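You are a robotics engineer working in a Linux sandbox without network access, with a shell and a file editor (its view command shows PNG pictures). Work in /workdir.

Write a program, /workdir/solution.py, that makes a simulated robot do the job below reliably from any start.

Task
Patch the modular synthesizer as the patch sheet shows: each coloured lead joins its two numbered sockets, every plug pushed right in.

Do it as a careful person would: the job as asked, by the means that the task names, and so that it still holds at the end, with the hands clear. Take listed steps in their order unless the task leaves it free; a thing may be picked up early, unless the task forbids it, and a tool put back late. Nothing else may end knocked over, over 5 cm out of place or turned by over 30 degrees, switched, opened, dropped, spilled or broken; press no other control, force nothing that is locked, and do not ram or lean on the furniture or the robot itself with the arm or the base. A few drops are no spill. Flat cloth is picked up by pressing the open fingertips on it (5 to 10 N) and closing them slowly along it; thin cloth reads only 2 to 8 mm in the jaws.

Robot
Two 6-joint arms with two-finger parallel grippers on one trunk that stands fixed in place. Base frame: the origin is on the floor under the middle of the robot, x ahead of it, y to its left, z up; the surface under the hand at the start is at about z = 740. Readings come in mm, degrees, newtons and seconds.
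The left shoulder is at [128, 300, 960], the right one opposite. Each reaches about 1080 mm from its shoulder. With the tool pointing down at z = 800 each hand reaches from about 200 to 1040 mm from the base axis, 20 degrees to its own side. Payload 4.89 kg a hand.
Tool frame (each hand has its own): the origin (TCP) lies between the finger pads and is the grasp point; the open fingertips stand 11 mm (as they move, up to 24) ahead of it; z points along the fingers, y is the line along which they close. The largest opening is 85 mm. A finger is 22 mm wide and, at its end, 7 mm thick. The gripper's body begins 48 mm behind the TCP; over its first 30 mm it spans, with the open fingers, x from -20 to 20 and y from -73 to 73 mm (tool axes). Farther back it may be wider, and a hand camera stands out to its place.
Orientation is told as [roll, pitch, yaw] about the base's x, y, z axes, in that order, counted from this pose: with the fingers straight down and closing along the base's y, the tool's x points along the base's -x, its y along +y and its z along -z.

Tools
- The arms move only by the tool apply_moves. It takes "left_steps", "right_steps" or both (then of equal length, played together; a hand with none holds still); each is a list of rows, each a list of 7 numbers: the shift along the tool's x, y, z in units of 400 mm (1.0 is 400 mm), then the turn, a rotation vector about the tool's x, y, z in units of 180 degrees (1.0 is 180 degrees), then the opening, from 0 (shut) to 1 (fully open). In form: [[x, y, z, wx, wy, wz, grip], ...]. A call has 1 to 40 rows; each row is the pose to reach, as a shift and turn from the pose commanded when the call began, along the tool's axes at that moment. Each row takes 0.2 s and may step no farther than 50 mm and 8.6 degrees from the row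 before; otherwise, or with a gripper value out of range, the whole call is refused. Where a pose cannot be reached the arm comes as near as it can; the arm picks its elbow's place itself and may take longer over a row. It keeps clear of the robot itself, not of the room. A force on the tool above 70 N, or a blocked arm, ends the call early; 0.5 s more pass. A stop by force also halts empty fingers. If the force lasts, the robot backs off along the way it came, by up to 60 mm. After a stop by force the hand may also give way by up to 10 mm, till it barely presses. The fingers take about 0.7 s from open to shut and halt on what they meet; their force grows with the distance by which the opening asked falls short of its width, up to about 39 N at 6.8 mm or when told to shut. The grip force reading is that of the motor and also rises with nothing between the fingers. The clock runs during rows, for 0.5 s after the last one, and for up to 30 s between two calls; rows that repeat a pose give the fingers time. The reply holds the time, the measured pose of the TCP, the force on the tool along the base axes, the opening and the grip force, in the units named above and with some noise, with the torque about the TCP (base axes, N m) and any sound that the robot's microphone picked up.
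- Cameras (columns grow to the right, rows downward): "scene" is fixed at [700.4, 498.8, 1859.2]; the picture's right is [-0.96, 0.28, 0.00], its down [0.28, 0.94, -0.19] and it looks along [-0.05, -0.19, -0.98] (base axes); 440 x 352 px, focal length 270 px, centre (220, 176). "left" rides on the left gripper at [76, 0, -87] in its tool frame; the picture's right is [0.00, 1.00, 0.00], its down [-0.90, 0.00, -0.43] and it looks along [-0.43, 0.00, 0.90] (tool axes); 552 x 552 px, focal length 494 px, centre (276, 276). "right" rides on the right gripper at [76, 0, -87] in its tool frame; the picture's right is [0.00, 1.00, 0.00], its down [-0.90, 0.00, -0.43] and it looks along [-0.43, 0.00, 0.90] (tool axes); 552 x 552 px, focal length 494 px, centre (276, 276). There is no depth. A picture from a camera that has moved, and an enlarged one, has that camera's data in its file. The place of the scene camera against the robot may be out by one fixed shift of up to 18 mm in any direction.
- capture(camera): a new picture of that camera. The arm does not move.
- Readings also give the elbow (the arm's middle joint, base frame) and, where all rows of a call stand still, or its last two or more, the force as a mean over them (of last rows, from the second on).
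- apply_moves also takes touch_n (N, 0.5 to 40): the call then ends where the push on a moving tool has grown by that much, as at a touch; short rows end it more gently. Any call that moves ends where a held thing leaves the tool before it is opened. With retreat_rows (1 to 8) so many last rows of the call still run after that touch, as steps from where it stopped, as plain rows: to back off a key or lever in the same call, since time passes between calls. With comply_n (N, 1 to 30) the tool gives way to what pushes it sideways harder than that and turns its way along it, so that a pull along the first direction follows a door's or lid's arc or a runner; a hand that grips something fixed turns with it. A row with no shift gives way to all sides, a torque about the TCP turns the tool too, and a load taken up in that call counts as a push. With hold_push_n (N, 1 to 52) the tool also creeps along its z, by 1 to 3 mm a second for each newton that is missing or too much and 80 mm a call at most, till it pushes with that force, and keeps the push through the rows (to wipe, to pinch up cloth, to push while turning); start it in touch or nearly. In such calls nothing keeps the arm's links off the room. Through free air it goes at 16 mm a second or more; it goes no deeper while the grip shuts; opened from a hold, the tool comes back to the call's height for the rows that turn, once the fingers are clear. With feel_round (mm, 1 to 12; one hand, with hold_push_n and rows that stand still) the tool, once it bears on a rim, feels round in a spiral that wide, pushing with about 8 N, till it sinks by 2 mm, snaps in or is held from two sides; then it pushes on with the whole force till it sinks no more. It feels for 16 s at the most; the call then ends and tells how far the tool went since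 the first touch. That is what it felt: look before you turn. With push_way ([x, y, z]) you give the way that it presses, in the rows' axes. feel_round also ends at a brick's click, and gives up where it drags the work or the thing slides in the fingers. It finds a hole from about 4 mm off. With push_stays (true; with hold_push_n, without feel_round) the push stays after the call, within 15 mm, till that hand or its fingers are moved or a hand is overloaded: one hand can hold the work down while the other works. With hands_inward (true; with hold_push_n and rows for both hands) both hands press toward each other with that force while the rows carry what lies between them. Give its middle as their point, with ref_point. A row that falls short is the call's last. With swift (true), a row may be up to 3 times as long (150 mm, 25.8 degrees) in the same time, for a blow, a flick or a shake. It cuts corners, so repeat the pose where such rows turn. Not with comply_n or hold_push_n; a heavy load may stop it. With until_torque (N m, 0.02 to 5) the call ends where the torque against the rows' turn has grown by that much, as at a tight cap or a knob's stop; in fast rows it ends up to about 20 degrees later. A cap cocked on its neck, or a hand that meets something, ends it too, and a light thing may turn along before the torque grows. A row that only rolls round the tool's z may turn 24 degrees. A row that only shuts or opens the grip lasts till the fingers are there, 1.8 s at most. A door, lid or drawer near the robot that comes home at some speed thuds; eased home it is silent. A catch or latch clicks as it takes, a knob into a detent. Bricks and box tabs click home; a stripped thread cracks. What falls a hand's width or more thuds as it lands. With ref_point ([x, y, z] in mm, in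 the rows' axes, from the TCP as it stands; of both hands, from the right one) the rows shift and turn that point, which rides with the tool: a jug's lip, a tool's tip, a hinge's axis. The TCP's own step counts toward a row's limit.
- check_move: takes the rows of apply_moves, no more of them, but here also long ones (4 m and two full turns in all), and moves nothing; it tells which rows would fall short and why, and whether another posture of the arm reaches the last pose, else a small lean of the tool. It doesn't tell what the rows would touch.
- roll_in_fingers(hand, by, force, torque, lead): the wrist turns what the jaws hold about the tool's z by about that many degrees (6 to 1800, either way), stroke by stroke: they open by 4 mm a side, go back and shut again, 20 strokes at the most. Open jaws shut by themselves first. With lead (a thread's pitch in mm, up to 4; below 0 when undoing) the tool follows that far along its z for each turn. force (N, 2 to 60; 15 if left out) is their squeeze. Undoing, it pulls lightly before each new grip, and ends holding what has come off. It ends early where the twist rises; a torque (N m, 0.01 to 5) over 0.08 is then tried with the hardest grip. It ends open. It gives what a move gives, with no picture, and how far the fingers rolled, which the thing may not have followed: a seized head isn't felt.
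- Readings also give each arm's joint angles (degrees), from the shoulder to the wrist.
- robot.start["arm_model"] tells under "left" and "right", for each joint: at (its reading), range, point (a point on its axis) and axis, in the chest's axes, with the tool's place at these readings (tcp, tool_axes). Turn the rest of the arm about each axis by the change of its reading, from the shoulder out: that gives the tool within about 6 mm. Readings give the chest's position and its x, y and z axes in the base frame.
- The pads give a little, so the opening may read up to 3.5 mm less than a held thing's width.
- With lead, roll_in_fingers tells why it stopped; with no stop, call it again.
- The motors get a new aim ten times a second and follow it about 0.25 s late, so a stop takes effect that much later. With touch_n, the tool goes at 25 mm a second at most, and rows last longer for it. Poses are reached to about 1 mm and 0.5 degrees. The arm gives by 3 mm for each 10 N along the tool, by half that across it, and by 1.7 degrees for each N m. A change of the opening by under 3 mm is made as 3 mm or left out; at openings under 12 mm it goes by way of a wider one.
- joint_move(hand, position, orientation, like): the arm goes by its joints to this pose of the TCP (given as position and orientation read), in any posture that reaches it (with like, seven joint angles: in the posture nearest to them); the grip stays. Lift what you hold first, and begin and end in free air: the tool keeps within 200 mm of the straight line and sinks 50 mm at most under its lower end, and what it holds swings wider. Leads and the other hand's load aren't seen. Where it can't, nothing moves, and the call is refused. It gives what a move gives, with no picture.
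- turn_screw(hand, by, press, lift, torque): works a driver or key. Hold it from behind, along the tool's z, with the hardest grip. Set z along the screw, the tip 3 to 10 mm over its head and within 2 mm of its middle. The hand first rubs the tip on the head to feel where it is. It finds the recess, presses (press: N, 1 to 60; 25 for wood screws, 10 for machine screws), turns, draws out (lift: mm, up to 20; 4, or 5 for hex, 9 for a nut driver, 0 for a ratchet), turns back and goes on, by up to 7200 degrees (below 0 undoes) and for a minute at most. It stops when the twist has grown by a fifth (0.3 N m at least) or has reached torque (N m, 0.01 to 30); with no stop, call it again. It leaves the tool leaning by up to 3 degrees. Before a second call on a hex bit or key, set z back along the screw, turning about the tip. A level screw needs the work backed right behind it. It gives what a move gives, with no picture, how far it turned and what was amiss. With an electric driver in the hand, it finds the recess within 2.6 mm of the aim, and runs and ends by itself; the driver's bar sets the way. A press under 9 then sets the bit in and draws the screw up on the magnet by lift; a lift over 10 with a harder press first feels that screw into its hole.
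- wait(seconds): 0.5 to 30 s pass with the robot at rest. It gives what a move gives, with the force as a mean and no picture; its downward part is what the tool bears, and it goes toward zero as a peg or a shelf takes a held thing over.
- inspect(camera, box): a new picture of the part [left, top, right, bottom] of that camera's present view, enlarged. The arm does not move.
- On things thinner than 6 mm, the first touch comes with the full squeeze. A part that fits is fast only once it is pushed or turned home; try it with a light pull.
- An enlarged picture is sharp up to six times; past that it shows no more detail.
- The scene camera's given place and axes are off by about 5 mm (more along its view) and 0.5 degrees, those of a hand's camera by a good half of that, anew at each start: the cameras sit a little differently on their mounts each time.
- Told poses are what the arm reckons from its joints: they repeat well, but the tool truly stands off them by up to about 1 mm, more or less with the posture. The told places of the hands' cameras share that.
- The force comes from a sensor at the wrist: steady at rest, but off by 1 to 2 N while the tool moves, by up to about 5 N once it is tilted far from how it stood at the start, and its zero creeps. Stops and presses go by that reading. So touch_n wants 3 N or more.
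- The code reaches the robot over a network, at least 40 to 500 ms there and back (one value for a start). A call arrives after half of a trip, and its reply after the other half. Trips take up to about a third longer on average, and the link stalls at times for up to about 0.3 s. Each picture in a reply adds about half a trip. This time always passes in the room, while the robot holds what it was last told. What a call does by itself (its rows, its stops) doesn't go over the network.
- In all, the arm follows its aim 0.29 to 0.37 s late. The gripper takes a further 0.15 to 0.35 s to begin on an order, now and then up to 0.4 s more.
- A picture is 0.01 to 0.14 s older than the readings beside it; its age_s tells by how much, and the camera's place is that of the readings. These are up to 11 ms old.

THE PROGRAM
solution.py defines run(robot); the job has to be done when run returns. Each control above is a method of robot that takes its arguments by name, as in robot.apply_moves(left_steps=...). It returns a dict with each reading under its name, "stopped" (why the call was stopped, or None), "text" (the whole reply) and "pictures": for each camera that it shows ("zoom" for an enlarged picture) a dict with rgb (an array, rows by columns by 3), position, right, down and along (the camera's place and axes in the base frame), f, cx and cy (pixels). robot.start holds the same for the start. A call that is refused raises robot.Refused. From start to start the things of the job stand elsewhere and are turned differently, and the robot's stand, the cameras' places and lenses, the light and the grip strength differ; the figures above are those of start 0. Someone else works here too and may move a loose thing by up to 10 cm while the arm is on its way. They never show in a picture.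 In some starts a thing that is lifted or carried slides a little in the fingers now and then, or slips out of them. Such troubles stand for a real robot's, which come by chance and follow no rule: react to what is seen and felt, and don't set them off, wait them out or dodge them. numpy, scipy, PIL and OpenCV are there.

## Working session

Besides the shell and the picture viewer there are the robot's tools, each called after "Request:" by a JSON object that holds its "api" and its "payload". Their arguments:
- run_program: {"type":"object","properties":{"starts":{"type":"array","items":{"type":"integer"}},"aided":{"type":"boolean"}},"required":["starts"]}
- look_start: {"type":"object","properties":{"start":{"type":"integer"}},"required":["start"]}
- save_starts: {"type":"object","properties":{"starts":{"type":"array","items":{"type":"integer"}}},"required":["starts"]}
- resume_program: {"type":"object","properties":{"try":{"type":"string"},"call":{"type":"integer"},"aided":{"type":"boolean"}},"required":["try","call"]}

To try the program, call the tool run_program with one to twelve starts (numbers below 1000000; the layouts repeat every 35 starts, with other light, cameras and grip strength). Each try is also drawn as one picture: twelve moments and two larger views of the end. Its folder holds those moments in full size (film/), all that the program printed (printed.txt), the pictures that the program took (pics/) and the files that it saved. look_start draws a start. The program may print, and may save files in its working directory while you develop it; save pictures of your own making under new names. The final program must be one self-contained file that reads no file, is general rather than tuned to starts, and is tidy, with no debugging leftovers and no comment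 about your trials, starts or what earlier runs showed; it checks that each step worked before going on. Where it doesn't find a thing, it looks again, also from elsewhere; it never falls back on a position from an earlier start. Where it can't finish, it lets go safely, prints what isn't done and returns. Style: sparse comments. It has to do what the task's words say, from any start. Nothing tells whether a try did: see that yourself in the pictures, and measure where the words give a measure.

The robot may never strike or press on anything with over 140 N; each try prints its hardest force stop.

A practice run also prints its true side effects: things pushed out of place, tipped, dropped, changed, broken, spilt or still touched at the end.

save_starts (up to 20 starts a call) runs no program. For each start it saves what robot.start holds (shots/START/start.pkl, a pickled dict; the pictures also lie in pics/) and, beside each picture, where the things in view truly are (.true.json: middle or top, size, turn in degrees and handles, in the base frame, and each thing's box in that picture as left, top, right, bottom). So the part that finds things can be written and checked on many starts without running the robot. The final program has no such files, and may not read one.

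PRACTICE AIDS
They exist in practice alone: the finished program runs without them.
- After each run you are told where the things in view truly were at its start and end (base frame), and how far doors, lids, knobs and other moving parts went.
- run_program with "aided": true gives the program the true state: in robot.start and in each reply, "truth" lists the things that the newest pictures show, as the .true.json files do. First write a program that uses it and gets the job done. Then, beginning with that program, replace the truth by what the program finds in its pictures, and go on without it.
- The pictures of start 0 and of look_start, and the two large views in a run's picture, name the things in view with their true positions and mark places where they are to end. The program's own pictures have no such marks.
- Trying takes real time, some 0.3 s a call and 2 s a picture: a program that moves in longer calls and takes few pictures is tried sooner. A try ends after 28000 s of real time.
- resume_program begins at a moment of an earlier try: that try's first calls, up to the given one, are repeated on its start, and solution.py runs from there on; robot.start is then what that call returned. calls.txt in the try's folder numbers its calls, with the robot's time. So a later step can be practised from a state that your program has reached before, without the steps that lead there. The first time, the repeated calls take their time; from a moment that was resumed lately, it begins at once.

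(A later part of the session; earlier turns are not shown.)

```bash
cd /workdir && cat src/50_job.py
```

```text
CRUISE_Z = 880.0
PARKED = (np.array([420.0, -280.0, 1120.0]), (0.0, 0.0, 0.0))
PICK_OPENING = 22.0
STANDOFF = 40.0
HOLD_DOWN_N = 50.0
RIM_PUSH_N, GRIP_PUSH_N, FULL_PUSH_N = 14.0, 32.0, 45.0


class Setback(Exception):
    """A step did not work."""


class Job:
    def __init__(self, robot):
        self.arm, self.helper = Arm(robot, "left"), Arm(robot, "right")
        self.mount = np.zeros(6)
        self.panel = self.digits = self.held = self.picked = None
        self.braced = False
        self.patches, self.plugged, self.home = {}, {}, set()
        self.last_seen = {}
        self.failures = []

    # Looking

    def look(self, tag=""):
        view = View(self.arm.picture(), self.mount)
        note(tag, view, self)  #dev
        return view

    def travel(self, position, angles, opening):
        arm = self.arm
        height = max(CRUISE_Z, min(arm.position[2], position[2]))
        if arm.position[2] < height - 1:
            arm.shift((height - arm.position[2]) * UP)
        waypoints = [(np.r_[position[:2], height], angles)] if position[2] < height else []
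        if not arm.follow(waypoints + [(position, angles)], opening=opening):
            raise Setback("the arm was stopped on its way")

    def look_from(self, right, inward, up, swing, tilt, tag=""):
        position = self.panel.at(right, inward, up)
        for more in (0, 10, 20):
            angles = (self.panel.heading + swing, tilt + more, 0)
            if self.arm.reaches(position, angles):
                break
        self.travel(position, angles, WIDEST)
        return self.look(tag)

    def find_panel(self):
        height = TABLE_Z + SOCKET_HEIGHT
        home = self.arm.position
        for heading in (-30, 10, -70, 50, -110):
            self.travel(home, (heading, 25, 0), WIDEST)
            row = find_row(self.look("sweep"), height)
            for back in (400, 430, 370, 460) if row else ():
                self.panel, count = row
                trace("row", self.panel.origin, self.panel.heading, count)  #dev
                if count == SOCKETS and self.survey():
                    return
                row = find_row(self.look_from(0, -back, 300, 0, 25, "row"), height) or row
        raise Setback("the row of sockets was not found")

    def survey(self):
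        """Calibrates the camera on the sockets; False unless all of them showed."""
        stations = ((0, -240, 150, 0, 30), (-170, -150, 100, 0, 30), (-170, -150, 120, -40, 10),
                    (0, -130, 95, 0, 45), (0, -130, 120, 0, 0), (170, -150, 120, 40, 10), (170, -150, 100, 0, 30))
        pictures = [self.look_from(*station, "cal").picture for station in stations]
        mount, panel, seen = calibrate(pictures, self.panel)
        trace("cal", mount, panel.origin, panel.heading, seen)  #dev
        if len(seen) == SOCKETS:
            self.mount, self.panel = mount, panel
            self.digits = Digits([View(picture, mount) for picture in pictures], panel)
        return len(seen) == SOCKETS

    def track_panel(self, view):
        panel = self.digits.locate(view, self.panel)
        trace("track", *self.digits.last)  #dev
        self.panel = panel or self.panel
        return panel is not None

    def find_panel_again(self):
        for right in (0, -150, 150):
            view = self.look_from(right, -260, 200, 0, 25, "again")
            panel = self.digits.locate(view, self.panel) or self.digits.locate(view, self.panel, 108, 20)
            if panel:
                self.panel = panel
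                return
        raise Setback("the panel was not found again")

    def read_patches(self):
        for station in ((0, -200, 330, 0, 50), (0, -150, 280, 0, 55), (80, -250, 350, 0, 50), (-80, -250, 300, 0, 55)):
            patches = read_sheet(self.look_from(*station, "sheet"))
            trace("sheet", patches)  #dev
            if patches:
                return patches
        raise Setback("the patch sheet could not be read")

    def plugs_in(self, view, colour, middle=None, half=330):
        panel = self.panel
        hidden = [corners((-CASE_HALF_WIDTH, CASE_HALF_WIDTH), (-3, 380), (-SOCKET_HEIGHT, 40))]
        hidden += [corners(panel.offset(n) + np.array([-8, 8]), (-36, 0), (-8, 8)) for n in self.plugged]
        if middle is None:
            middle = view.hit(view.centre, (TRAY_Z + RADIUS) * UP)
        found = find_plugs(view, colour, middle, half, [panel.at(*body.T) for body in hidden])
        trace("plugs", colour, [(panel.local(p.centre)[:2].round(), round(wrap(p.heading - panel.heading)), round(p.score, 2)) for p in found])  #dev
        return [plug for plug in found if -380 < panel.local(plug.centre)[1] < 150]

    def sightings(self, colour):
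        """Yields the loose plugs of a colour that show from ever more distant viewpoints."""
        right, inward, _ = self.panel.local(self.last_seen.get(colour, self.panel.at(0, -120)))
        near = [(right + a, inward + b) for a, b in ((0, -120), (-90, -60), (90, -180))]
        wide = sorted(((r, -250) for r in (-330, -110, 110, 330)), key=lambda spot: abs(spot[0] - right))
        for right, inward in near + wide:
            view = self.look_from(np.clip(right, -340, 380), np.clip(inward, -330, -120), 230, 0, 0, "over")
            yield self.plugs_in(view, colour)

    # Picking up

    def plan_grasp(self, plug):
        """The turn from the plug's heading, the tilt and the roll of the easiest grasp."""
        def effort(choice):
            swing, tilt, roll = choice
            return abs(swing) / 4 + abs(tilt - (25 if swing < 90 else 0)) / 10 + abs(roll) / 6

        for choice in sorted(itertools.product((0, 7, -7, 180), range(-5, 50, 10), range(-18, 19, 6)), key=effort):
            angles = np.array(choice) + [plug.heading, 0, 0]
            position = grasp_position(plug, angles)
            if (all(hand_clears(self.panel, self.plugged, position + up * UP, angles) for up in (0, 15, 30, 60))
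                    and all(self.arm.reaches(position + up * UP, angles) for up in (0, 115))):
                trace("grasp", choice)  #dev
                return np.array(choice, float)
        raise Setback("the plug lies where the fingers cannot get at it")

    def pick(self, colour, plug):
        arm = self.arm
        self.last_seen[colour] = plug.centre
        choice = self.plan_grasp(plug)

        def pose(up):
            angles = choice + [plug.heading, 0, 0]
            return grasp_position(plug, angles) + up * UP, angles

        position, angles = pose(110)
        self.travel(position - 25 * direction(angles[0]) * (choice[1] > 15), angles, PICK_OPENING)
        far = self.look("far")
        there = [p for p in self.plugs_in(far, colour, plug.centre, 70)
                 if np.linalg.norm(p.centre - plug.centre) < 24 and abs(p.axis @ plug.axis) > 0.95]
        if not there:
            raise Setback("the plug is not where it was")
        plug = Plug(there[0].centre, there[0].axis * np.sign(there[0].axis @ plug.axis))
        arm.go(*pose(28))
        plug = fit_lying([far, self.look("near")], colour, plug, (2.5, 2.5, 2.0, 4.0, 5.0), EDGES)
        trace("lying", self.panel.local(plug.centre), plug.heading, plug.pitch, plug.score)  #dev
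        if plug.score < 0.42:
            raise Setback("the plug does not show from close by")
        plug.centre[2] = max(plug.centre[2], TABLE_Z + RADIUS)
        for opening in (PICK_OPENING, 18.0):
            arm.go(*pose(17), opening=opening + abs(choice[0]) % 180 * 0.6)
            arm.go(*pose(0), step=2.0, touch_n=4.0)
            short = arm.position[2] - pose(0)[0][2]
            if short < 2.5:
                break
        trace("short", short)  #dev
        if short > 6:
            raise Setback("the fingers did not get down to the plug")
        self.shut_on(plug)
        self.carry([(arm.position + 40 * UP, arm.angles)])
        self.check_held(colour, self.look("held1"))
        if choice[0] == 180:
            self.turn_round()
            raise Setback("the plug had to be turned round")

    def shut_on(self, plug):
        arm = self.arm
        arm.grip(0.0)
        self.picked = plug
        self.held = Plug(arm.axes.T @ (plug.centre - arm.position) * [1, 0, 1], arm.axes.T @ plug.axis * [1, 0, 1])
        if not 11.5 < arm.gap < 17.5:
            raise Setback("the plug is not alone between the fingers")

    def check_held(self, colour, view):
        held = fit_held(view, colour, self.arm, self.held)
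        trace("held", self.held.centre, self.held.tip, "->", held.centre, held.tip, round(held.score, 2))  #dev
        if held.score < 0.4:
            raise Setback("the plug does not show in the fingers")
        self.held = held
        if held.axis[0] < 0 and not (-10 < held_pose(held, UP, 0)[1][1] < 52 and held.centre @ held.axis > -2):
            raise Setback("the plug sits badly in the fingers")

    def carry(self, waypoints):
        if not self.arm.follow(waypoints, step=20) or not self.arm.holds():
            raise Setback("the plug was lost on the way")

    def turn_round(self):
        """Chooses where to lay down a plug that is held from the front, so it can be taken from behind."""
        centre = self.panel.at(np.clip(self.panel.local(self.picked.centre)[0], -200, 300), -170)
        for swing in (0, 30, -30, 60, -60, 90, -90):
            plug = Plug(np.r_[centre[:2], self.picked.centre[2]], direction(self.panel.heading + swing))
            if self.arm.reaches(*held_pose(self.held, plug.tip, plug.heading)):
                self.picked = plug
                return

    def let_go(self, colour):
        """Lays down what is held and lifts both hands clear."""
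        arm = self.arm
        self.unbrace()
        if arm.holds():
            depth = self.panel.local(arm.position + arm.axes @ self.held.tip)[1]
            if depth > -STANDOFF and abs(self.panel.local(arm.position)[0]) < CASE_HALF_WIDTH:
                arm.shift((-STANDOFF - depth) * self.panel.inward, step=10)
            position, angles = held_pose(self.held, self.picked.tip, self.picked.heading)
            height = max(arm.position[2], self.panel.origin[2] + 55)
            if arm.follow([(np.r_[arm.position[:2], height], arm.angles), (np.r_[position[:2], height], angles),
                           (position + 30 * UP, angles)], step=20):
                arm.shift(-38 * UP, step=3, touch_n=4.0)
        if arm.opening == 0:
            self.last_seen[colour] = arm.position
            arm.grip(PICK_OPENING)
        arm.shift(max(CRUISE_Z - arm.position[2], 0) * UP, step=20)

    # Plugging in

    def brace(self, number):
        """Holds the case down with the other hand, which would slide under the push alone."""
        helper, panel = self.helper, self.panel
        offset = panel.offset(number)
        spots = [(CASE_HALF_WIDTH - 5, 100, tilt) for tilt in (0, 8)]
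        if offset < PITCH:
            spots = [(right, 22, 30) for right in np.arange(max(offset + 130, -60), 250, 20)] + spots
        for right, inward, tilt in spots:
            angles = (panel.heading + 90, tilt, 0)
            position = panel.at(right, inward, top_of(inward) + 2) - tool_axes(angles) @ [min(tilt, 11), 0, 24]
            if all(helper.reaches(position + up * UP, angles) for up in (-15, 120)):
                break
        else:
            return
        trace("brace", right, inward, tilt)  #dev
        self.braced = True
        if not helper.follow([(position + 120 * UP, angles), (position + 30 * UP, angles)], opening=0.0):
            raise Setback("the other hand was stopped on its way")
        helper.go(position + 4 * UP, angles, step=10)
        helper.stay(10, hold_push_n=HOLD_DOWN_N, push_way=(helper.axes.T @ -UP).tolist(), push_stays=True)
        trace("braced", helper.position - position, helper.force)  #dev

    def unbrace(self):
        if self.braced:
            self.braced = False
            self.helper.follow([(self.helper.position + 120 * UP, self.helper.angles), PARKED])

    def tip_pose(self, hole, depth, up=0.0):
        return held_pose(self.held, hole + depth * self.panel.inward + up * UP, self.panel.heading)

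    def depth(self):
        return self.panel.local(self.arm.position + self.arm.axes @ self.held.tip)[1]

    def insert(self, colour, number):
        """Puts the held plug into its socket and lets go; True if it snapped in."""
        arm = self.arm
        rise = max(self.panel.origin[2] + 55 - arm.position[2], 0)
        self.carry([(arm.position + rise * UP, arm.angles), self.tip_pose(self.panel.socket(number), -STANDOFF, 75)])
        view = self.look("check")
        self.check_held(colour, view)
        if not self.track_panel(view):
            self.let_go(colour)
            self.find_panel_again()
            raise Setback("the panel had moved")
        self.brace(number)
        for right, up in ((0, 0), (0, 0), (0, 1.7), (0, -1.7), (1.7, 0), (-1.7, 0)):
            hole = self.panel.socket(number)
            self.carry([self.tip_pose(hole, -STANDOFF)])
            view = self.look("held2")
            self.check_held(colour, view)
            for pixel in find_holes(view, self.panel, [number], 3.0).values():
                hole = view.hit(pixel, self.panel.origin, self.panel.inward)
                trace("hole", self.panel.local(hole) - [self.panel.offset(number), 0, 0])  #dev
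            hole = hole + right * self.panel.right + up * UP
            self.carry([self.tip_pose(hole, -16), self.tip_pose(hole, -9), self.tip_pose(hole, -4)])
            snapped = self.push_in(GRIP_PUSH_N)
            if not arm.holds():
                raise Setback("the plug was lost at the socket")
            if self.depth() > 13:
                arm.grip(PICK_OPENING)
                return snapped
            self.look("miss")  #dev
            arm.shift((-14 - self.depth()) * self.panel.inward, step=4)
        raise Setback("the plug did not find its socket")

    def push_in(self, limit):
        """Feeds the plug in by small steps, yielding to the socket; True if it snapped in."""
        arm, inward = self.arm, self.panel.inward
        snaps, free_force, free_torque = arm.snaps, arm.force, arm.torque
        snapped, stalls = False, 0
        for _ in range(32):
            depth, force = self.depth(), arm.force - free_force
            push = -force @ inward
            if not snapped and arm.snaps > snaps:
                snapped, limit = True, min(limit, push + 4)
            stalled = push > (limit if depth > 6 else RIM_PUSH_N)
            stalls += stalled
            pivot = arm.position + arm.axes @ self.held.tip - max(depth, 0) / 2 * inward
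            twist = arm.torque - free_torque + np.cross(arm.position - pivot, force) / 1000
            twist -= twist @ inward * inward
            trace(f"tip {depth:.1f} push {push:.1f} side {force @ self.panel.right:.1f} {force[2]:.1f} T {twist @ self.panel.right:.2f} {twist[2]:.2f}")  #dev
            if stalls > (0 if snapped or depth > 28 else 3) or depth > 35:
                break
            step = -1.0 if stalled else 1.5 if snapped else 2.5 if push > 2 else 3.0
            spin = np.sign(twist) * np.clip(10 * (np.abs(twist) - 0.07 - 0.002 * push), 0, 1.2)
            arm.nudge(step * inward + 0.15 * (force + push * inward), spin, pivot)
        arm.shift(-0.15 * max(push, 0) * inward, step=3)
        return snapped

    def above(self, number):
        return self.panel.at(self.panel.offset(number), -35, 85), (self.panel.heading, 25, 0)

    def secure(self, number, snapped):
        """Looks at a plug in its socket, and pushes on its back till no pin shows."""
        arm, colour = self.arm, self.plugged[number]
        for pushes in range(4):
            arm.go(*self.above(number), step=20)
            view = self.look("after")
            if not self.track_panel(view):
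                self.unbrace()
                self.find_panel_again()
                self.travel(*self.above(number), PICK_OPENING)
                continue
            plug, showing = fit_seated(view, colour, self.panel, number)
            trace("seated", showing, plug.score, snapped)  #dev
            if plug.score < 0.42 or showing > 24:
                del self.plugged[number]
                self.last_seen[colour] = arm.position
                raise Setback("the plug did not stay in its socket")
            if showing < (2.0 if snapped else 0.6 + 0.3 * pushes):
                self.home.add(number)
                break
            if pushes < 3:
                snapped = self.press(number, plug)
        self.unbrace()

    def press(self, number, plug):
        """Shuts the fingers round a plug's tail, where they cannot slide, and pushes on the barrel's back."""
        arm = self.arm
        if not self.braced:
            self.brace(number)
        for tilt in (8, 16, 25):
            angles = (self.panel.heading, tilt, 0)
            position = plug.centre - (BARREL + 2) * plug.axis - tool_axes(angles) @ [-11, 0, 19]
            if arm.reaches(position, angles):
                break
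        arm.go(position + 30 * UP, angles, step=20)
        arm.go(position, angles, step=3, touch_n=5.0)
        arm.grip(0.0)
        self.held = Plug(arm.axes.T @ (plug.centre - arm.position), arm.axes.T @ plug.axis)
        snapped = self.push_in(FULL_PUSH_N)
        arm.grip(PICK_OPENING)
        return snapped

    # The whole job

    def failed_near(self, plug):
        return sum(np.linalg.norm(plug.centre - place) < 15 for place in self.failures)

    def patch(self, colour, numbers, plugs):
        """Plugs in a lead's free ends, the nearer plug into the farther socket so it is not twisted."""
        sightings, setbacks = self.sightings(colour), 0
        while setbacks < 8:
            free = [number for number in numbers if number not in self.plugged]
            if not free:
                return
            plug = None
            try:
                while not plugs:
                    plugs = next(sightings, None)
                    if plugs is None:
                        return
                    plugs = [p for p in plugs if p.score > 0.5 + 0.12 * self.failed_near(p)][:len(free)]
                middle = np.mean([p.centre for p in plugs], 0)
                side = np.sign(self.panel.local(middle)[0] - np.mean(self.panel.offset(numbers)))
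                plug = min(plugs, key=lambda p: (self.failed_near(p), side * self.panel.local(p.centre)[0]))
                number = min(free, key=lambda n: side * n)
                trace("==", colour, number, setbacks)  #dev
                plugs, sightings = [], self.sightings(colour)
                self.pick(colour, plug)
                plug = None
                snapped = self.insert(colour, number)
                self.plugged[number] = colour
                self.secure(number, snapped)
            except Setback as setback:
                trace("setback", setback)  #dev
                setbacks += 1
                self.failures += [plug.centre] if plug else []
                self.let_go(colour)

    def inspect(self):
        """Looks along the row, and deals again with each plug that is not plainly home."""
        doubtful = []
        for middle in (13, 10, 7, 4, 1):
            view = self.look_from(self.panel.offset(middle), -110, 110, 0, 20, "final")
            self.track_panel(view)
            for number in set(self.plugged) & {middle - 1, middle, middle + 1}:
                plug, showing = fit_seated(view, self.plugged[number], self.panel, number)
                trace("final", number, showing, plug.score)  #dev
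                if plug.score < 0.42 or showing > 1.5 or number not in self.home:
                    doubtful.append(number)
        for number in doubtful:
            self.home.discard(number)
            try:
                self.travel(*self.above(number), PICK_OPENING)
                self.secure(number, False)
            except Setback:
                self.let_go(None)

    def missing(self):
        return [f"{colour} {number}" for colour, numbers in self.patches.items()
                for number in numbers if number not in self.home]

    def run(self):
        self.helper.go(*PARKED, opening=0.0)
        self.find_panel()
        self.patches = self.read_patches()
        views = [self.look_from(right, -250, 230, 0, 0, "over") for right in (300, -300)]
        leads = {}
        for colour in self.patches:
            plugs = [plug for view in views for plug in self.plugs_in(view, colour) if plug.score > 0.5]
            leads[colour] = sorted(plugs, key=lambda plug: -plug.score)[:2]
        places = {colour: self.panel.local(plugs[0].centre)[0] if plugs else np.inf for colour, plugs in leads.items()}
        self.last_seen = {colour: plugs[0].centre for colour, plugs in leads.items() if plugs}
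        for _ in range(3):
            self.failures = []
            for colour in sorted(self.patches, key=lambda c: (places[c] > 0, abs(places[c]))):
                self.patch(colour, self.patches[colour], leads.pop(colour, []))
            self.inspect()
            if not self.missing():
                break
        self.look_from(0, -250, 230, 0, 0, "end")  #dev


def run(robot):
    job = Job(robot)
    try:
        job.run()
    except (Setback, robot.Refused) as trouble:
        print("Stopped early:", trouble)
    job.let_go(None)
    if not job.patches:
        print("Not done: no lead is plugged in.")
    elif job.missing():
        print("Not done: these plugs are not home:", ", ".join(job.missing()))
    else:
        print("All plugs are home.")
```

```bash
cd /workdir && grep -E "setback|stopped|miss" runs/013_start*/trace.txt | cut -c1-260; for d in runs/013_start*; do echo $d $(grep -c . $d/calls.txt); done; ls runs/013_start44; cat devtail.py; cat tr.py
```

```text
runs/013_start42/trace.txt:[150]    l 296.30 [874.5 517.9 772.3] [20.4 25.1  0. ] F [-1.8 -0.1  0.8] gap 21.90 stopped in row 10 (left hand): the force on the tool changed by as much as was asked; the commanded pose now lies on the row's line, as far along as 
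runs/013_start42/trace.txt:[232]    l 447.80 [910.3 560.1 772.4] [22.5 25.2  0. ] F [-1.7  0.7  0.7] gap 22.40 stopped in row 10 (left hand): the force on the tool changed by as much as was asked; the commanded pose now lies on the row's line, as far along as 
runs/013_start42/trace.txt:[392]    l 737.70 [537.9 131.6 772.2] [-92.6  25.1  -0.2] F [-0.4  0.   0.5] gap 21.60 stopped in row 10 (left hand): the force on the tool changed by as much as was asked; the commanded pose now lies on the row's line, as far along 
runs/013_start43/trace.txt:[73]    l 145.70 [877.4 467.1 772.7] [-10.5  25.   -0.1] F [0.  1.2 1. ] gap 21.60 stopped in row 10 (left hand): the force on the tool changed by as much as was asked; the commanded pose now lies on the row's line, as far along as t
runs/013_start43/trace.txt:[352]    l 614.90 [508.9 126.2 772.5] [-43.3  24.7  -0.2] F [-0.4  0.1  2.6] gap 21.60 stopped in row 10 (left hand): the force on the tool changed by as much as was asked; the commanded pose now lies on the row's line, as far along 
runs/013_start43/trace.txt:[433]    l 748.80 [452.5  66.8 772.8] [-43.2  24.9  -0.2] F [0.1 0.5 2. ] gap 21.60 stopped in row 10 (left hand): the force on the tool changed by as much as was asked; the commanded pose now lies on the row's line, as far along as 
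runs/013_start44/trace.txt:[31]    l 71.80 [881.8 435.7 773.1] [-42.9  24.8  -0. ] F [-0.3  0.4  0.3] gap 22.30 stopped in row 10 (left hand): the force on the tool changed by as much as was asked; the commanded pose now lies on the row's line, as far along as
runs/013_start44/trace.txt:[195]    l 342.10 [993.3 555.7 773.1] [-42.8  25.1  -0.1] F [-0.5  0.5  0.4] gap 21.60 stopped in row 10 (left hand): the force on the tool changed by as much as was asked; the commanded pose now lies on the row's line, as far along 
runs/013_start44/trace.txt:[367]    r 625.20 [684.4 -65.  881.8] [45.1  0.1  0. ] F [-0.3 -0.6  5.2] gap 9.70 stopped in row 3 (right hand): the force on the tool passed its limit at 70 N (the readings are from after the stop); the commanded pose is now the me
runs/013_start45/trace.txt:[192]    l 368.70 [964.5 635.4 772.2] [-45.2  24.9   0.3] F [1.1 1.2 0.7] gap 21.40 stopped in row 11 (left hand): the force on the tool changed by as much as was asked; the commanded pose now lies on the row's line, as far along as 
runs/013_start45/trace.txt:[272]    l 517.20 [564.7 229.5 772.3] [-45.8  24.9   0. ] F [1.6 1.2 0.1] gap 21.40 stopped in row 10 (left hand): the force on the tool changed by as much as was asked; the commanded pose now lies on the row's line, as far along as 
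runs/013_start46/trace.txt:[72]    l 144.20 [871.8 562.7 773.6] [-2.8 25.   0.1] F [ 0.7 -1.2 -0.1] gap 21.60 stopped in row 10 (left hand): the force on the tool changed by as much as was asked; the commanded pose now lies on the row's line, as far along as t
runs/013_start46/trace.txt:[111]    l 209.80 [902.9 605.5 773.6] [-45.2  25.2   0.2] F [ 0.3 -2.5  0.9] gap 21.60 stopped in row 10 (left hand): the force on the tool changed by as much as was asked; the commanded pose now lies on the row's line, as far along 
runs/013_start46/trace.txt:[192]    l 347.80 [960.8 663.1 773.7] [-45.4  24.7  -0.2] F [ 0.  -2.1  1.2] gap 21.60 stopped in row 10 (left hand): the force on the tool changed by as much as was asked; the commanded pose now lies on the row's line, as far along 
runs/013_start46/trace.txt:[236]    l 423.90 [878.2 609.9 773.7] [24.  25.2  0. ] F [ 1.5 -1.6  0.6] gap 22.00 stopped in row 10 (left hand): the force on the tool changed by as much as was asked; the commanded pose now lies on the row's line, as far along as 
runs/013_start46/trace.txt:[276]    l 493.40 [559.4 249.2 773.4] [-43.8  25.1   0.1] F [-0.4 -1.8  0.1] gap 21.60 stopped in row 10 (left hand): the force on the tool changed by as much as was asked; the commanded pose now lies on the row's line, as far along 
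runs/013_start46/trace.txt:[356]    l 626.00 [502.6 188.8 773. ] [-43.2  25.2   0.1] F [ 0.3 -2.2  0.1] gap 21.60 stopped in row 10 (left hand): the force on the tool changed by as much as was asked; the commanded pose now lies on the row's line, as far along 
runs/013_start46/trace.txt:[413]    l 720.10 [493.1 161.4 773.2] [-96.   25.    0.1] F [-0.5 -2.4  0.2] gap 22.40 stopped in row 10 (left hand): the force on the tool changed by as much as was asked; the commanded pose now lies on the row's line, as far along 
runs/013_start46/trace.txt:[470]    l 810.90 [446.9 128.3 772.9] [-43.6  25.2   0. ] F [ 0.  -2.8 -0.5] gap 22.00 stopped in row 10 (left hand): the force on the tool changed by as much as was asked; the commanded pose now lies on the row's line, as far along 
runs/013_start47/trace.txt:[31]    l 81.90 [849.1 449.  772.2] [-44.8  25.   -0.1] F [ 1.2 -0.5 -0.1] gap 21.60 stopped in row 10 (left hand): the force on the tool changed by as much as was asked; the commanded pose now lies on the row's line, as far along as
runs/013_start48/trace.txt:[435]    l 769.80 [435.8 123.2 772.2] [-44.8  24.9  -0.4] F [-0.7 -0.3  0.1] gap 22.50 stopped in row 10 (left hand): the force on the tool changed by as much as was asked; the commanded pose now lies on the row's line, as far along 
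runs/013_start51/trace.txt:[31]    l 74.70 [848.7 448.7 772.2] [-45.4  25.3  -0.2] F [-0.4  0.   1.3] gap 22.40 stopped in row 10 (left hand): the force on the tool changed by as much as was asked; the commanded pose now lies on the row's line, as far along as
runs/013_start51/trace.txt:[197]    l 357.50 [964.2 564.4 772.1] [-44.9  25.2  -0.1] F [ 0.4 -0.5  1.2] gap 21.70 stopped in row 10 (left hand): the force on the tool changed by as much as was asked; the commanded pose now lies on the row's line, as far along 
runs/013_start51/trace.txt:[403]    l 709.50 [487.2  92.2 772.2] [-97.   25.   -0.1] F [-0.4 -0.5  1.7] gap 22.40 stopped in row 10 (left hand): the force on the tool changed by as much as was asked; the commanded pose now lies on the row's line, as far along 
runs/013_start52/trace.txt:[113]    l 217.60 [907.6 505.8 772.3] [-44.7  24.8   0.2] F [ 0.   0.7 -0.5] gap 21.60 stopped in row 10 (left hand): the force on the tool changed by as much as was asked; the commanded pose now lies on the row's line, as far along 
runs/013_start52/trace.txt:[399]    l 717.10 [499.4  82.3 772.5] [-93.3  25.    0. ] F [-1.7  3.1 -1.4] gap 22.00 stopped in row 10 (left hand): the force on the tool changed by as much as was asked; the commanded pose now lies on the row's line, as far along 
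runs/013_start52/trace.txt:[494]    l 876.60 [442.7  28.4 772.4] [-85.1  24.9  -0.1] F [-2.5  3.1 -2.2] gap 22.30 stopped in row 10 (left hand): the force on the tool changed by as much as was asked; the commanded pose now lies on the row's line, as far along 
runs/013_start53/trace.txt:[111]    l 216.10 [906.1 522.3 772.5] [-46.5  24.9  -0. ] F [-0.3  1.1 -1. ] gap 21.60 stopped in row 10 (left hand): the force on the tool changed by as much as was asked; the commanded pose now lies on the row's line, as far along 
runs/013_start53/trace.txt:[355]    l 645.20 [498.4 122.3 772.4] [-43.9  25.1  -0.1] F [ 0.   0.7 -1.1] gap 21.60 stopped in row 10 (left hand): the force on the tool changed by as much as was asked; the commanded pose now lies on the row's line, as far along 
runs/013_start53/trace.txt:[436]    l 784.30 [441.7  63.8 772.4] [-43.4  25.    0.4] F [-0.2  1.2 -0.3] gap 21.60 stopped in row 10 (left hand): the force on the tool changed by as much as was asked; the commanded pose now lies on the row's line, as far along 
runs/013_start42 519
runs/013_start43 520
runs/013_start44 528
runs/013_start45 532
runs/013_start46 557
runs/013_start47 524
runs/013_start48 520
runs/013_start49 524
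runs/013_start50 521
runs/013_start51 530
runs/013_start52 542
runs/013_start53 521
calls.txt
film
film.png
notes.pkl
pics
printed.txt
solution.py
trace.txt

import json as _json, pickle as _pickle, traceback as _tb, time as _time
np.set_printoptions(precision=1, suppress=True, linewidth=250, legacy="1.25")
_LINES, _NOTES, _CALLS = [], [], [0]
def trace(*a):
    _LINES.append(f"[{_CALLS[0]}] " + " ".join(f"{x:.2f}" if isinstance(x, (float, np.floating)) else str(x) for x in a))
def note(tag, view, job):
    trace("pic", tag)
    p = {k: v for k, v in view.picture.items() if k != "rgb"}; p["gap"] = job.arm.gap
    _NOTES.append(dict(call=_CALLS[0], tag=tag, picture=p, mount=job.mount.copy(), seated=dict(job.plugged), position=job.arm.position, axes=job.arm.axes,
                       panel=None if job.panel is None else (job.panel.origin.copy(), job.panel.heading), extra=getattr(job, "extra", None)))
class _Spy:
    def __init__(s, r): s._r = r
    def __getattr__(s, k):
        v = getattr(s._r, k)
        if k in ("start", "Refused"): return v
        def f(**kw):
            out = v(**kw); _CALLS[0] += 1
            if "truth" in out and k in ("capture", "inspect"): _NOTES.append(dict(call=_CALLS[0], tag="truth", truth=out["truth"]))
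            return out
        return f
_run = run
def run(robot):
    t = _time.process_time()
    try:
        _run(_Spy(robot))
    except Exception:
        trace(_tb.format_exc()); print(_tb.format_exc()[-600:])
    finally:
        trace("cpu", _time.process_time() - t)
        open("trace.txt", "w").write("\n".join(_LINES) + "\n")
        _pickle.dump(_NOTES, open("notes.pkl", "wb"))
import sys,re,glob
# compact trace: python3 tr.py run [from_call to_call] 
d=glob.glob('runs/'+sys.argv[1])[0]; a=int(sys.argv[2]) if len(sys.argv)>2 else 0; b=int(sys.argv[3]) if len(sys.argv)>3 else 10**6
full=len(sys.argv)>4
for l in open(d+'/trace.txt'):
    m=re.match(r'\[(\d+)\] (.*)',l)
    if not m: print(l.rstrip()); continue
    c=int(m[1]); t=m[2]
    if not a<=c<=b: continue
    if not full and (t.startswith('pic') or (t.startswith('   ') and 'stopped' not in t and 'snap' not in t and 'thud' not in t)): continue
    t=re.sub(r'array\(|np\.float64\(','',t); t=re.sub(r'\s+',' ',t).replace('., ',',').replace('.]),',']')
    print(c,t[:230])
```

```bash
cd /workdir && cat src/20_panel.py src/22_digits.py src/25_sheet.py src/30_plug.py
```

```text
class Panel:
    """The front of the synthesizer; inward is the way that a plug goes in."""

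    def __init__(self, origin, heading):
        self.origin = np.array(origin, float)
        self.heading = float(heading)
        self.inward = direction(heading)
        self.right = np.cross(self.inward, UP)

    def at(self, right=0.0, inward=0.0, up=0.0):
        right, inward, up = (np.asarray(v, float)[..., None] for v in (right, inward, up))
        return self.origin + right * self.right + inward * self.inward + up * UP

    def local(self, points):
        return (points - self.origin) @ np.array([self.right, self.inward, UP]).T

    @staticmethod
    def offset(number):
        return (np.asarray(number) - (SOCKETS + 1) / 2) * PITCH

    def socket(self, number):
        return self.at(self.offset(number))


def top_of(inward):
    """The height of the case's sloping top above the sockets."""
    return 40.0 + 0.26 * np.maximum(inward, 0)


def hole_contrast(view, grey, centres, right):
    """How much darker a socket-sized disc is than all of the ring round it."""
    def values(offsets):
        points = centres[..., None, :] + offsets[:, :1] * right[..., None, :] + offsets[:, 1:] * UP
        return sample(grey, view.project(points))
    ring = values(circle(8.6, 16))
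    return np.nan_to_num(np.sort(ring, -1)[..., 1] - values(circle(1.7, 6)).max(-1) + 0 * ring.sum(-1))


def find_row(view, height):
    """The longest row of sockets in view, as a panel about its middle, and how many it spans."""
    grey = view.logs.mean(2)
    dark = np.max([cv2.GaussianBlur(grey, (0, 0), 2.5 * s) - cv2.GaussianBlur(grey, (0, 0), s)
                   for s in (1.2, 2.2, 4.0)], 0)
    rows, columns = peaks(dark, 5, 0.05)
    pixels = np.stack([columns, rows], -1)[:3000] + 0.5
    pixels = pixels[view.rays(pixels)[:, 2] < -0.25]
    if len(pixels) < 4:
        return None
    points = view.hit(pixels, height * UP)
    points = points[hole_contrast(view, grey, points, unit(np.cross(points - view.position, UP))) > 0.25]
    best = None
    for a, b in itertools.combinations(points[:150], 2):
        span = np.linalg.norm(b - a)
        count = round(span / PITCH)
        if not 2 <= count < SOCKETS or abs(span / count - PITCH) > 0.04 * PITCH:
            continue
        step = (b - a) / count
        steps = np.round((points - a) @ step / (step @ step))
        near = np.linalg.norm(a + steps[:, None] * step - points, axis=1) < 4.0
        near &= (steps >= 0) & (steps <= count)
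        seen = np.unique(steps[near])
        if len(seen) > 0.6 * count and (best is None or len(seen) > len(best[2])):
            best = a, b, seen
    if best is None or len(best[2]) < 5:
        return None
    a, b, seen = best
    if np.cross(UP, b - a) @ (a - view.position) < 0:
        a, b, seen = b, a, seen[-1] - seen[::-1]
    return Panel((a + b) / 2, heading_of(np.cross(UP, b - a))), int(seen[-1]) + 1


def find_holes(view, panel, numbers, reach=5.0):
    """Pixels of the free sockets that show within reach of where they should."""
    grey = view.logs.mean(2)
    found = {}
    for number in numbers:
        steps = np.arange(-reach, reach + 0.1, 0.5)
        places = panel.at(panel.offset(number) + steps[None, :], 0, steps[:, None]).reshape(-1, 3)
        contrast = hole_contrast(view, grey, places, panel.right)
        if contrast.max() < 0.3:
            continue
        centre = places[contrast > 0.8 * contrast.max()].mean(0)
        ring = circle(1.0, 24) @ np.array([panel.right, UP])
        radii = np.arange(1.0, 6.0, 0.1)
        for _ in range(3):
            profile = np.exp(sample(grey, view.project(centre + ring[:, None] * radii[:, None])))
            inside, outside = np.median(profile[:, :8]), profile[:, 36:42].mean(1)
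            lit = profile > (inside + outside[:, None]) / 2
            edge = radii[lit.argmax(1)]
            good = lit.any(1) & (outside > 1.15 * inside) & (np.abs(edge - np.median(edge)) < 1.5)
            if good.sum() < 16:
                break
            rim = np.c_[ring @ panel.right, ring[:, 2], np.ones(len(ring))][good]
            fit = np.linalg.lstsq(rim, edge[good], rcond=None)[0]
            centre = centre + fit[0] * panel.right + fit[1] * UP
        else:
            if 2.3 < fit[2] < 4.8 and np.std(rim @ fit - edge[good]) < 0.45:
                found[number] = view.project(centre)
    return found


def calibrate(pictures, panel):
    """The camera's mount and the panel's place that agree best with the sockets in all pictures."""
    def unpack(x):
        return x[:6], Panel(x[6:9], x[9])

    def residuals(x):
        mount, placed = unpack(x)
        errors = [mount / [3, 3, 6, 0.4, 0.4, 0.4]]
        for picture, holes, sway in zip(pictures, sightings, x[10:].reshape(-1, 3)):
            errors.append(sway / 0.4)
            if holes:
                view = View(picture, mount)
                seen = np.array(list(holes.values()))
                errors.append((view.project(placed.socket(list(holes)) + sway) - seen).ravel() / 0.4)
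        return np.concatenate(errors)

    x = np.r_[np.zeros(6), panel.origin, panel.heading, np.zeros(3 * len(pictures))]
    for reach in (9.0, 6.0, 4.0):
        mount, panel = unpack(x)
        sightings = [find_holes(View(p, mount), panel, range(1, SOCKETS + 1), reach) for p in pictures]
        x = least_squares(residuals, x, loss="soft_l1", x_scale="jac").x
    return *unpack(x), set().union(*sightings)


class Digits:
    """The numbers printed above the sockets, by which the panel is found again with plugs in it."""

    SLACK = 110

    def __init__(self, views, panel):
        inks = np.array([self.ink(view, view.without(view.logs.mean(2)), panel) for view in views])
        weights = np.array([np.abs(unit(view.position - panel.at(np.arange(-270, 271))) @ panel.inward) ** 6
                            for view in views])[:, None] * ~np.isnan(inks)
        self.known = (np.nansum(inks * weights, 0) / (weights.sum(0) + 1e-9)).astype(np.float32)

    @staticmethod
    def ink(view, grey, panel, slack=0):
        rights = np.arange(-270 - slack, 271 + slack)
        strip = sample(grey, view.project(panel.at(rights[None, :], 0, np.arange(8, 37)[:, None])))
        return np.minimum(cv2.dilate(np.nan_to_num(strip), np.ones((11, 11))) - strip, 0.7)

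    def agreement(self, ink):
        """The correlation for each shift along the row, lowered where little of it is seen."""
        seen, ink, ones = np.float32(~np.isnan(ink)), np.nan_to_num(ink), np.ones_like(self.known)
        count, a, b, aa, bb, ab = (cv2.matchTemplate(x, y, cv2.TM_CCORR)[0] for x, y in (
            (seen, ones), (ink, ones), (seen, self.known), (ink ** 2, ones), (seen, self.known ** 2),
            (ink, self.known)))
        count = count + 1.0
        spread = np.maximum((aa - a * a / count) * (bb - b * b / count), 1.0)
        return (ab - a * b / count) / np.sqrt(spread) * count / (count + 300)

    def locate(self, view, panel, inward=12, swing=2):
        """Where the panel stands now, looked for within so many mm and degrees; None if not seen."""
        grey = view.without(view.logs.mean(2))
        pivot = np.clip(panel.local(view.position)[0], -250, 250)

        def moved(x):
            turned = Panel(panel.at(pivot + x[0], x[1]), panel.heading + x[2])
            return Panel(turned.at(-pivot), turned.heading)

        best = []
        for depth, angle in itertools.product(np.arange(-inward, inward + 1, 4), np.arange(-swing, swing + 1, 2)):
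            scores = self.agreement(self.ink(view, grey, moved((0, depth, angle)), self.SLACK))
            best.append((scores.max(), scores.argmax() - self.SLACK, depth, angle))
        start = np.array(max(best)[1:], float)
        fit = minimize(lambda x: -self.agreement(self.ink(view, grey, moved(x)))[0], start, method="Nelder-Mead",
                       options={"initial_simplex": start + np.r_[[[0, 0, 0]], np.diag([1, 2, 1])], "xatol": 0.05})
        self.last = fit.x, -fit.fun  #dev
        return moved(fit.x) if -fit.fun > 0.6 else None


def dot_row(view):
    """The start and the step (pixels) of the longest level row of evenly spaced dots."""
    grey = view.without(view.logs.min(2))
    grid = np.stack(np.meshgrid(*(np.arange(n) + 0.5 for n in grey.shape[::-1])), -1)
    discs = []
    for radius in view.f * np.array([0.005, 0.0065, 0.008]):
        inside = np.max([sample(grey, grid + 0.8 * radius * way) for way in circle(1.0, 8)] + [grey], 0)
        around = np.sort([sample(grey, grid + 2 * radius * way) for way in circle(1.0, 12)], 0)
        discs.append(np.nan_to_num(around[2] - inside))
    dots = grid[peaks(np.max(discs, 0), int(0.025 * view.f) | 1, 0.3)][:100]
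    right = np.cross(view.axes[:, 2], UP) @ view.axes[:, :2]
    best, row = 7, None
    for a, b in itertools.permutations(dots, 2):
        if unit(b - a) @ unit(right) < 0.97:
            continue
        for count in range(7, SOCKETS):
            step = (b - a) / count
            if 0.03 * view.f < np.linalg.norm(step) < 0.08 * view.f:
                places = (dots - a) @ np.array([step, [-step[1], step[0]]]).T / (step @ step)
                near = (np.abs(places - np.round(places) * [1, 0]) < [0.15, 0.08]).all(1)
                near &= (places[:, 0] > -0.5) & (places[:, 0] < count + 0.5)
                if near.sum() > best:
                    best, row = near.sum(), np.polyfit(np.round(places[near, 0]), dots[near], 1)[::-1]
    return row


def read_sheet(view):
    """The two socket numbers of each colour, from the sheet's row of numbered dots; None if not plain."""
    row = dot_row(view)
    if row is None:
        return None
    start, step = row
    axes = np.array([step, [step[1], -step[0]]])
    dots = start + np.arange(-7, SOCKETS + 7)[:, None] * step
    logs = view.without(view.logs)
    around = sample(logs, dots[:, None] + circle(0.4, 16) @ axes)
    paper = np.percentile(around, 70, axis=1)
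    print_area = corners(np.linspace(-0.3, 0.3, 13), np.linspace(0.55, 1.0, 10)) @ axes
    digits = (sample(logs, dots[:, None] + print_area) - paper[:, None]).mean(2)
    on_paper = np.percentile(around.mean(2), 30, axis=1) > np.median(paper[7:14]) - 0.5
    numbered = on_paper & (np.percentile(digits, 10, axis=1) < -0.25)
    firsts = [k for k in range(8) if numbered[k:k + SOCKETS].all()]
    if len(firsts) != 1:
        return None
    inks = np.median(sample(logs, dots[:, None] + circle(0.07, 8) @ axes), 1) - paper
    patches = {}
    for number, ink in enumerate(inks[firsts[0]:firsts[0] + SOCKETS], 1):
        colour = name_hue(-np.diff(ink)) if np.linalg.norm(np.diff(ink)) > 0.35 else "white"
        if colour != "white" or ink.mean() > -0.4:
            patches.setdefault(colour, []).append(number)
    return patches if all(len(numbers) == 2 for numbers in patches.values()) else None


HUES = {"red": 3, "yellow": 88, "green": 142, "blue": 240, "purple": 315}


def likeness(logs, colour):
    """A value that is higher on this colour than on wood, felt, steel and the fingers."""
    r, g, b = logs[..., 0], logs[..., 1], logs[..., 2]
    if colour == "red":
        return r - np.maximum(g, b) - np.maximum(np.abs(g - b) - 0.3, 0)
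    if colour == "yellow":
        return g - b - 2 * np.maximum(np.abs(r - g - 0.13) - 0.15, 0)
    if colour == "green":
        return g - np.maximum(r, b)
    if colour == "blue":
        return b - np.maximum(r, g)
    if colour == "purple":
        return np.minimum(r, b) - g
    return np.minimum(g, b)


def name_hue(chroma):
    return min(HUES, key=lambda colour: abs(wrap(heading_of(chroma) - HUES[colour])))


class Plug:
    """The middle of a plug's barrel and the way to its tip."""

    def __init__(self, centre, axis, score=0.0):
        self.centre, self.axis, self.score = np.array(centre, float), unit(np.array(axis, float)), score
        self.heading = heading_of(self.axis)
        self.pitch = float(np.degrees(np.arcsin(self.axis[2])))
        self.tip = self.centre + TIP * self.axis


def flank(alongs, radii):
    return [(along, radius, 0.0, angle) for along, radius in np.broadcast(alongs, radii) for angle in (0, 180)]


def arc(along, radius, rounding, angles):
    return [(along, radius - rounding, rounding, angle) for angle in angles]


# Points on a plug's edges: place along the axis, radius, rounding, and angle round the axis.
SILHOUETTE = np.array(arc(BARREL - 1.6, RADIUS, 1.6, np.linspace(25, 155, 12))
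                      + arc(1.6 - BARREL, RADIUS, 1.6, -np.r_[20:56:7, 125:161:7])
                      + flank([-14, 0, 14], RADIUS) + flank([-10, -6, -3, 6, 10], RADIUS))
TAIL = np.array(flank(np.linspace(-28, -19, 4), np.linspace(3.1, 4.25, 4))
                + arc(-29, 3.0, 0, np.linspace(30, 150, 7)) + arc(-BARREL, 4.5, 0, np.linspace(30, 150, 5)))
PIN = np.array(flank([34, 38.5, 43], 3.1) + arc(TIP - 1.5, 3.1, 1.5, np.linspace(30, 150, 7)))
EDGES = np.r_[SILHOUETTE[:-10], TAIL, PIN]


def outline(view, centres, axes, edges):
    """Pixels on these edges of each plug, and their outward normals for a step of 1 mm."""
    centres, axes = centres[:, None], axes[:, None]
    eye = unit(view.position - centres)
    lean = (eye * axes).sum(-1, keepdims=True)
    side, ahead, bulge = unit(np.cross(axes, eye)), unit(axes - lean * eye), np.sign(lean) * unit(lean * axes - eye)
    along, radius, rounding, angle = edges.T[..., None]
    cos, sin = np.cos(np.radians(angle)), np.sin(np.radians(angle))
    normals = unit(cos * (np.abs(lean) + 1e-6) * side + sin * ahead)
    points = centres + along * axes + radius * (cos * side + sin * bulge) + rounding * normals
    pixels = view.project(points)
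    return pixels, view.project(points + normals) - pixels


def colour_score(view, image, centres, axes, width):
    """How much more of the colour there is just inside each barrel than just outside."""
    pixels, normals = outline(view, centres, axes, SILHOUETTE)
    step = sample(image, pixels - width * normals) - sample(image, pixels + width * normals)
    return np.nan_to_num(np.tanh(step / 0.35)).mean(1)


def edge_score(view, edges, centres, axes, width):
    """How plainly each plug's edges show, whether light on dark or dark on light."""
    pixels, normals = outline(view, centres, axes, edges)
    across, along = (np.linalg.norm(sample(view.logs, pixels - step) - sample(view.logs, pixels + step), axis=-1)
                     for step in (width * normals, width * normals[..., ::-1] * [1, -1]))
    return np.nan_to_num(np.tanh((across - 0.7 * along) / 0.35)).mean(1)


def fit_plug(views, colour, place, spread, edges=None):
    """The plug that fits all views best; place turns rows of parameters into poses."""
    images = [likeness(view.logs, colour) for view in views]

    def scores(tries, width):
        centres, axes = place(tries)
        for view, image in zip(views, images):
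            step = max(width, 0.9 * np.linalg.norm(centres[0] - view.position) / view.f)
            score = colour_score(view, image, centres, axes, step)
            yield score if edges is None else 0.25 * score + 0.75 * edge_score(view, edges, centres, axes, step)

    random = np.random.default_rng(0)
    mean, cover = np.zeros(len(spread)), np.diag(np.square(spread))
    for width in (1.8, 1.5, 1.3, 1.0, 0.8, 0.6, 0.5, 0.4, 0.3, 0.3, 0.3, 0.3):
        tries = random.multivariate_normal(mean, cover, 700 if edges is None else 1200)
        merit = np.mean(list(scores(tries, width)), 0) - 0.003 * np.square(tries / spread).sum(1)
        best = tries[np.argsort(-merit)[:35]]
        mean, cover = best.mean(0), 1.5 * np.cov(best.T) + np.diag(np.square(spread)) * 1e-4
    centres, axes = place(mean[None])
    return Plug(centres[0], axes[0], float(min(scores(mean[None], 1.2 if edges is None else 0.6))[0]))


def fit_lying(views, colour, guess, spread, edges=None):
    """Refits a plug's x, y, heading, height and pitch."""
    def place(x):
        return guess.centre + x[:, [0, 1, 3]], direction(guess.heading + x[:, 2], guess.pitch + x[:, 4])
    return fit_plug(views, colour, place, np.array(spread), edges)


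def across_plug(view, image, plug, distances, offsets):
    """The image's values at these distances along the plug (rows) and offsets beside it (columns)."""
    side = unit(np.cross(plug.axis, view.position - plug.centre))
    points = plug.centre + np.multiply.outer(distances, plug.axis)[:, None] + np.multiply.outer(offsets, side)
    return sample(image, view.project(points))


def colour_of(view, plug):
    barrel = across_plug(view, view.logs, plug, np.linspace(-12, 12, 9), np.linspace(-5.5, 5.5, 7))
    chroma = -np.diff(np.nan_to_num(barrel).mean((0, 1)))
    lamplight = np.clip(chroma.mean(), 0, 0.25)
    return "white" if np.linalg.norm(chroma - lamplight) < 0.22 else name_hue(chroma - 0.07)


def lead_signs(view, image, plug):
    """How plainly a tail cone and a cable show behind the plug, each from 0 to 1."""
    cone = across_plug(view, image, plug, [-21, -23, -25, -27], [-8, 8, -2, 0, 2])
    cable = across_plug(view, image, plug, [-52, -56, -60, -64], np.arange(-18, 19))
    ridge = np.nan_to_num(cable[:, 5:-5] - np.maximum(cable[:, :-10], cable[:, 10:])).max(1)
    steps = np.nan_to_num(cone[:, 2:].min(1) - cone[:, :2].max(1)), ridge
    return np.array([np.tanh(np.median(step) / 0.3).clip(0, 1) for step in steps])


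def find_plugs(view, colour, middle, half, hidden=()):
    """The plugs of a colour that lie within half of middle, the plainest first."""
    image = view.without(likeness(view.logs, colour), hidden)
    steps = np.arange(-half, half + 1.0)
    ground = middle + np.stack(np.broadcast_arrays(steps[None, :], steps[:, None], 0.0), -1)
    plan = sample(image, view.project(ground))
    unseen = np.isnan(plan)
    plan[unseen] = 9.0
    plan -= cv2.morphologyEx(plan, cv2.MORPH_OPEN, cv2.getStructuringElement(cv2.MORPH_ELLIPSE, (31, 31)))
    plan[unseen] = 0.0
    plan = cv2.erode(cv2.medianBlur(plan, 5), cv2.getStructuringElement(cv2.MORPH_ELLIPSE, (9, 9)))
    headings = np.arange(0, 180, 7.5)
    bars = []
    for heading in headings:
        bar = np.zeros((31, 31), np.float32)
        reach = 13 * direction(heading)[:2]
        cv2.line(bar, *(tuple(np.round(15 + s * reach).astype(int)) for s in (-1, 1)), 1.0, 3)
        bars.append(cv2.filter2D(plan, -1, bar / bar.sum()))
    found = []
    for row, column in list(zip(*peaks(np.max(bars, 0), 21, 0.1)))[:10]:
        heading = headings[np.argmax([bar[row, column] for bar in bars])]
        plug = fit_lying([view], colour, Plug(ground[row, column], direction(heading)), (3, 3, 8, 0.01, 0.01))
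        if plug.score < 0.25 or not view.sees(plug.centre, 15) or colour_of(view, plug) != colour:
            continue
        plug = max((plug, Plug(plug.centre, -plug.axis)), key=lambda p: lead_signs(view, image, p).sum())
        plug = fit_lying([view], colour, plug, (1.5, 1.5, 3, 0.01, 0.01))
        plug.score *= 0.5 + 0.25 * lead_signs(view, image, plug).sum()
        if plug.score > 0.4 and all(np.linalg.norm(plug.centre - other.centre) > 12 for other in found):
            edges = fit_lying([view], colour, plug, (2, 2, 3, 2, 3), EDGES).score
            found.append(Plug(plug.centre, plug.axis, float(np.sqrt(plug.score * max(edges, 0)))))
    return sorted(found, key=lambda plug: -plug.score)


def fit_seated(view, colour, panel, number):
    """The plug in a socket, and the length of pin that still shows."""
    def place(x):
        centres = panel.at(panel.offset(number) + x[:, 0], x[:, 1] - BARREL, x[:, 2])
        return centres, direction(panel.heading + x[:, 3], x[:, 4])
    plug = fit_plug([view], colour, place, np.array([0.5, 7.0, 0.3, 0.5, 0.5]), EDGES[:-len(PIN)])
    return plug, -BARREL - panel.local(plug.centre)[1]
```

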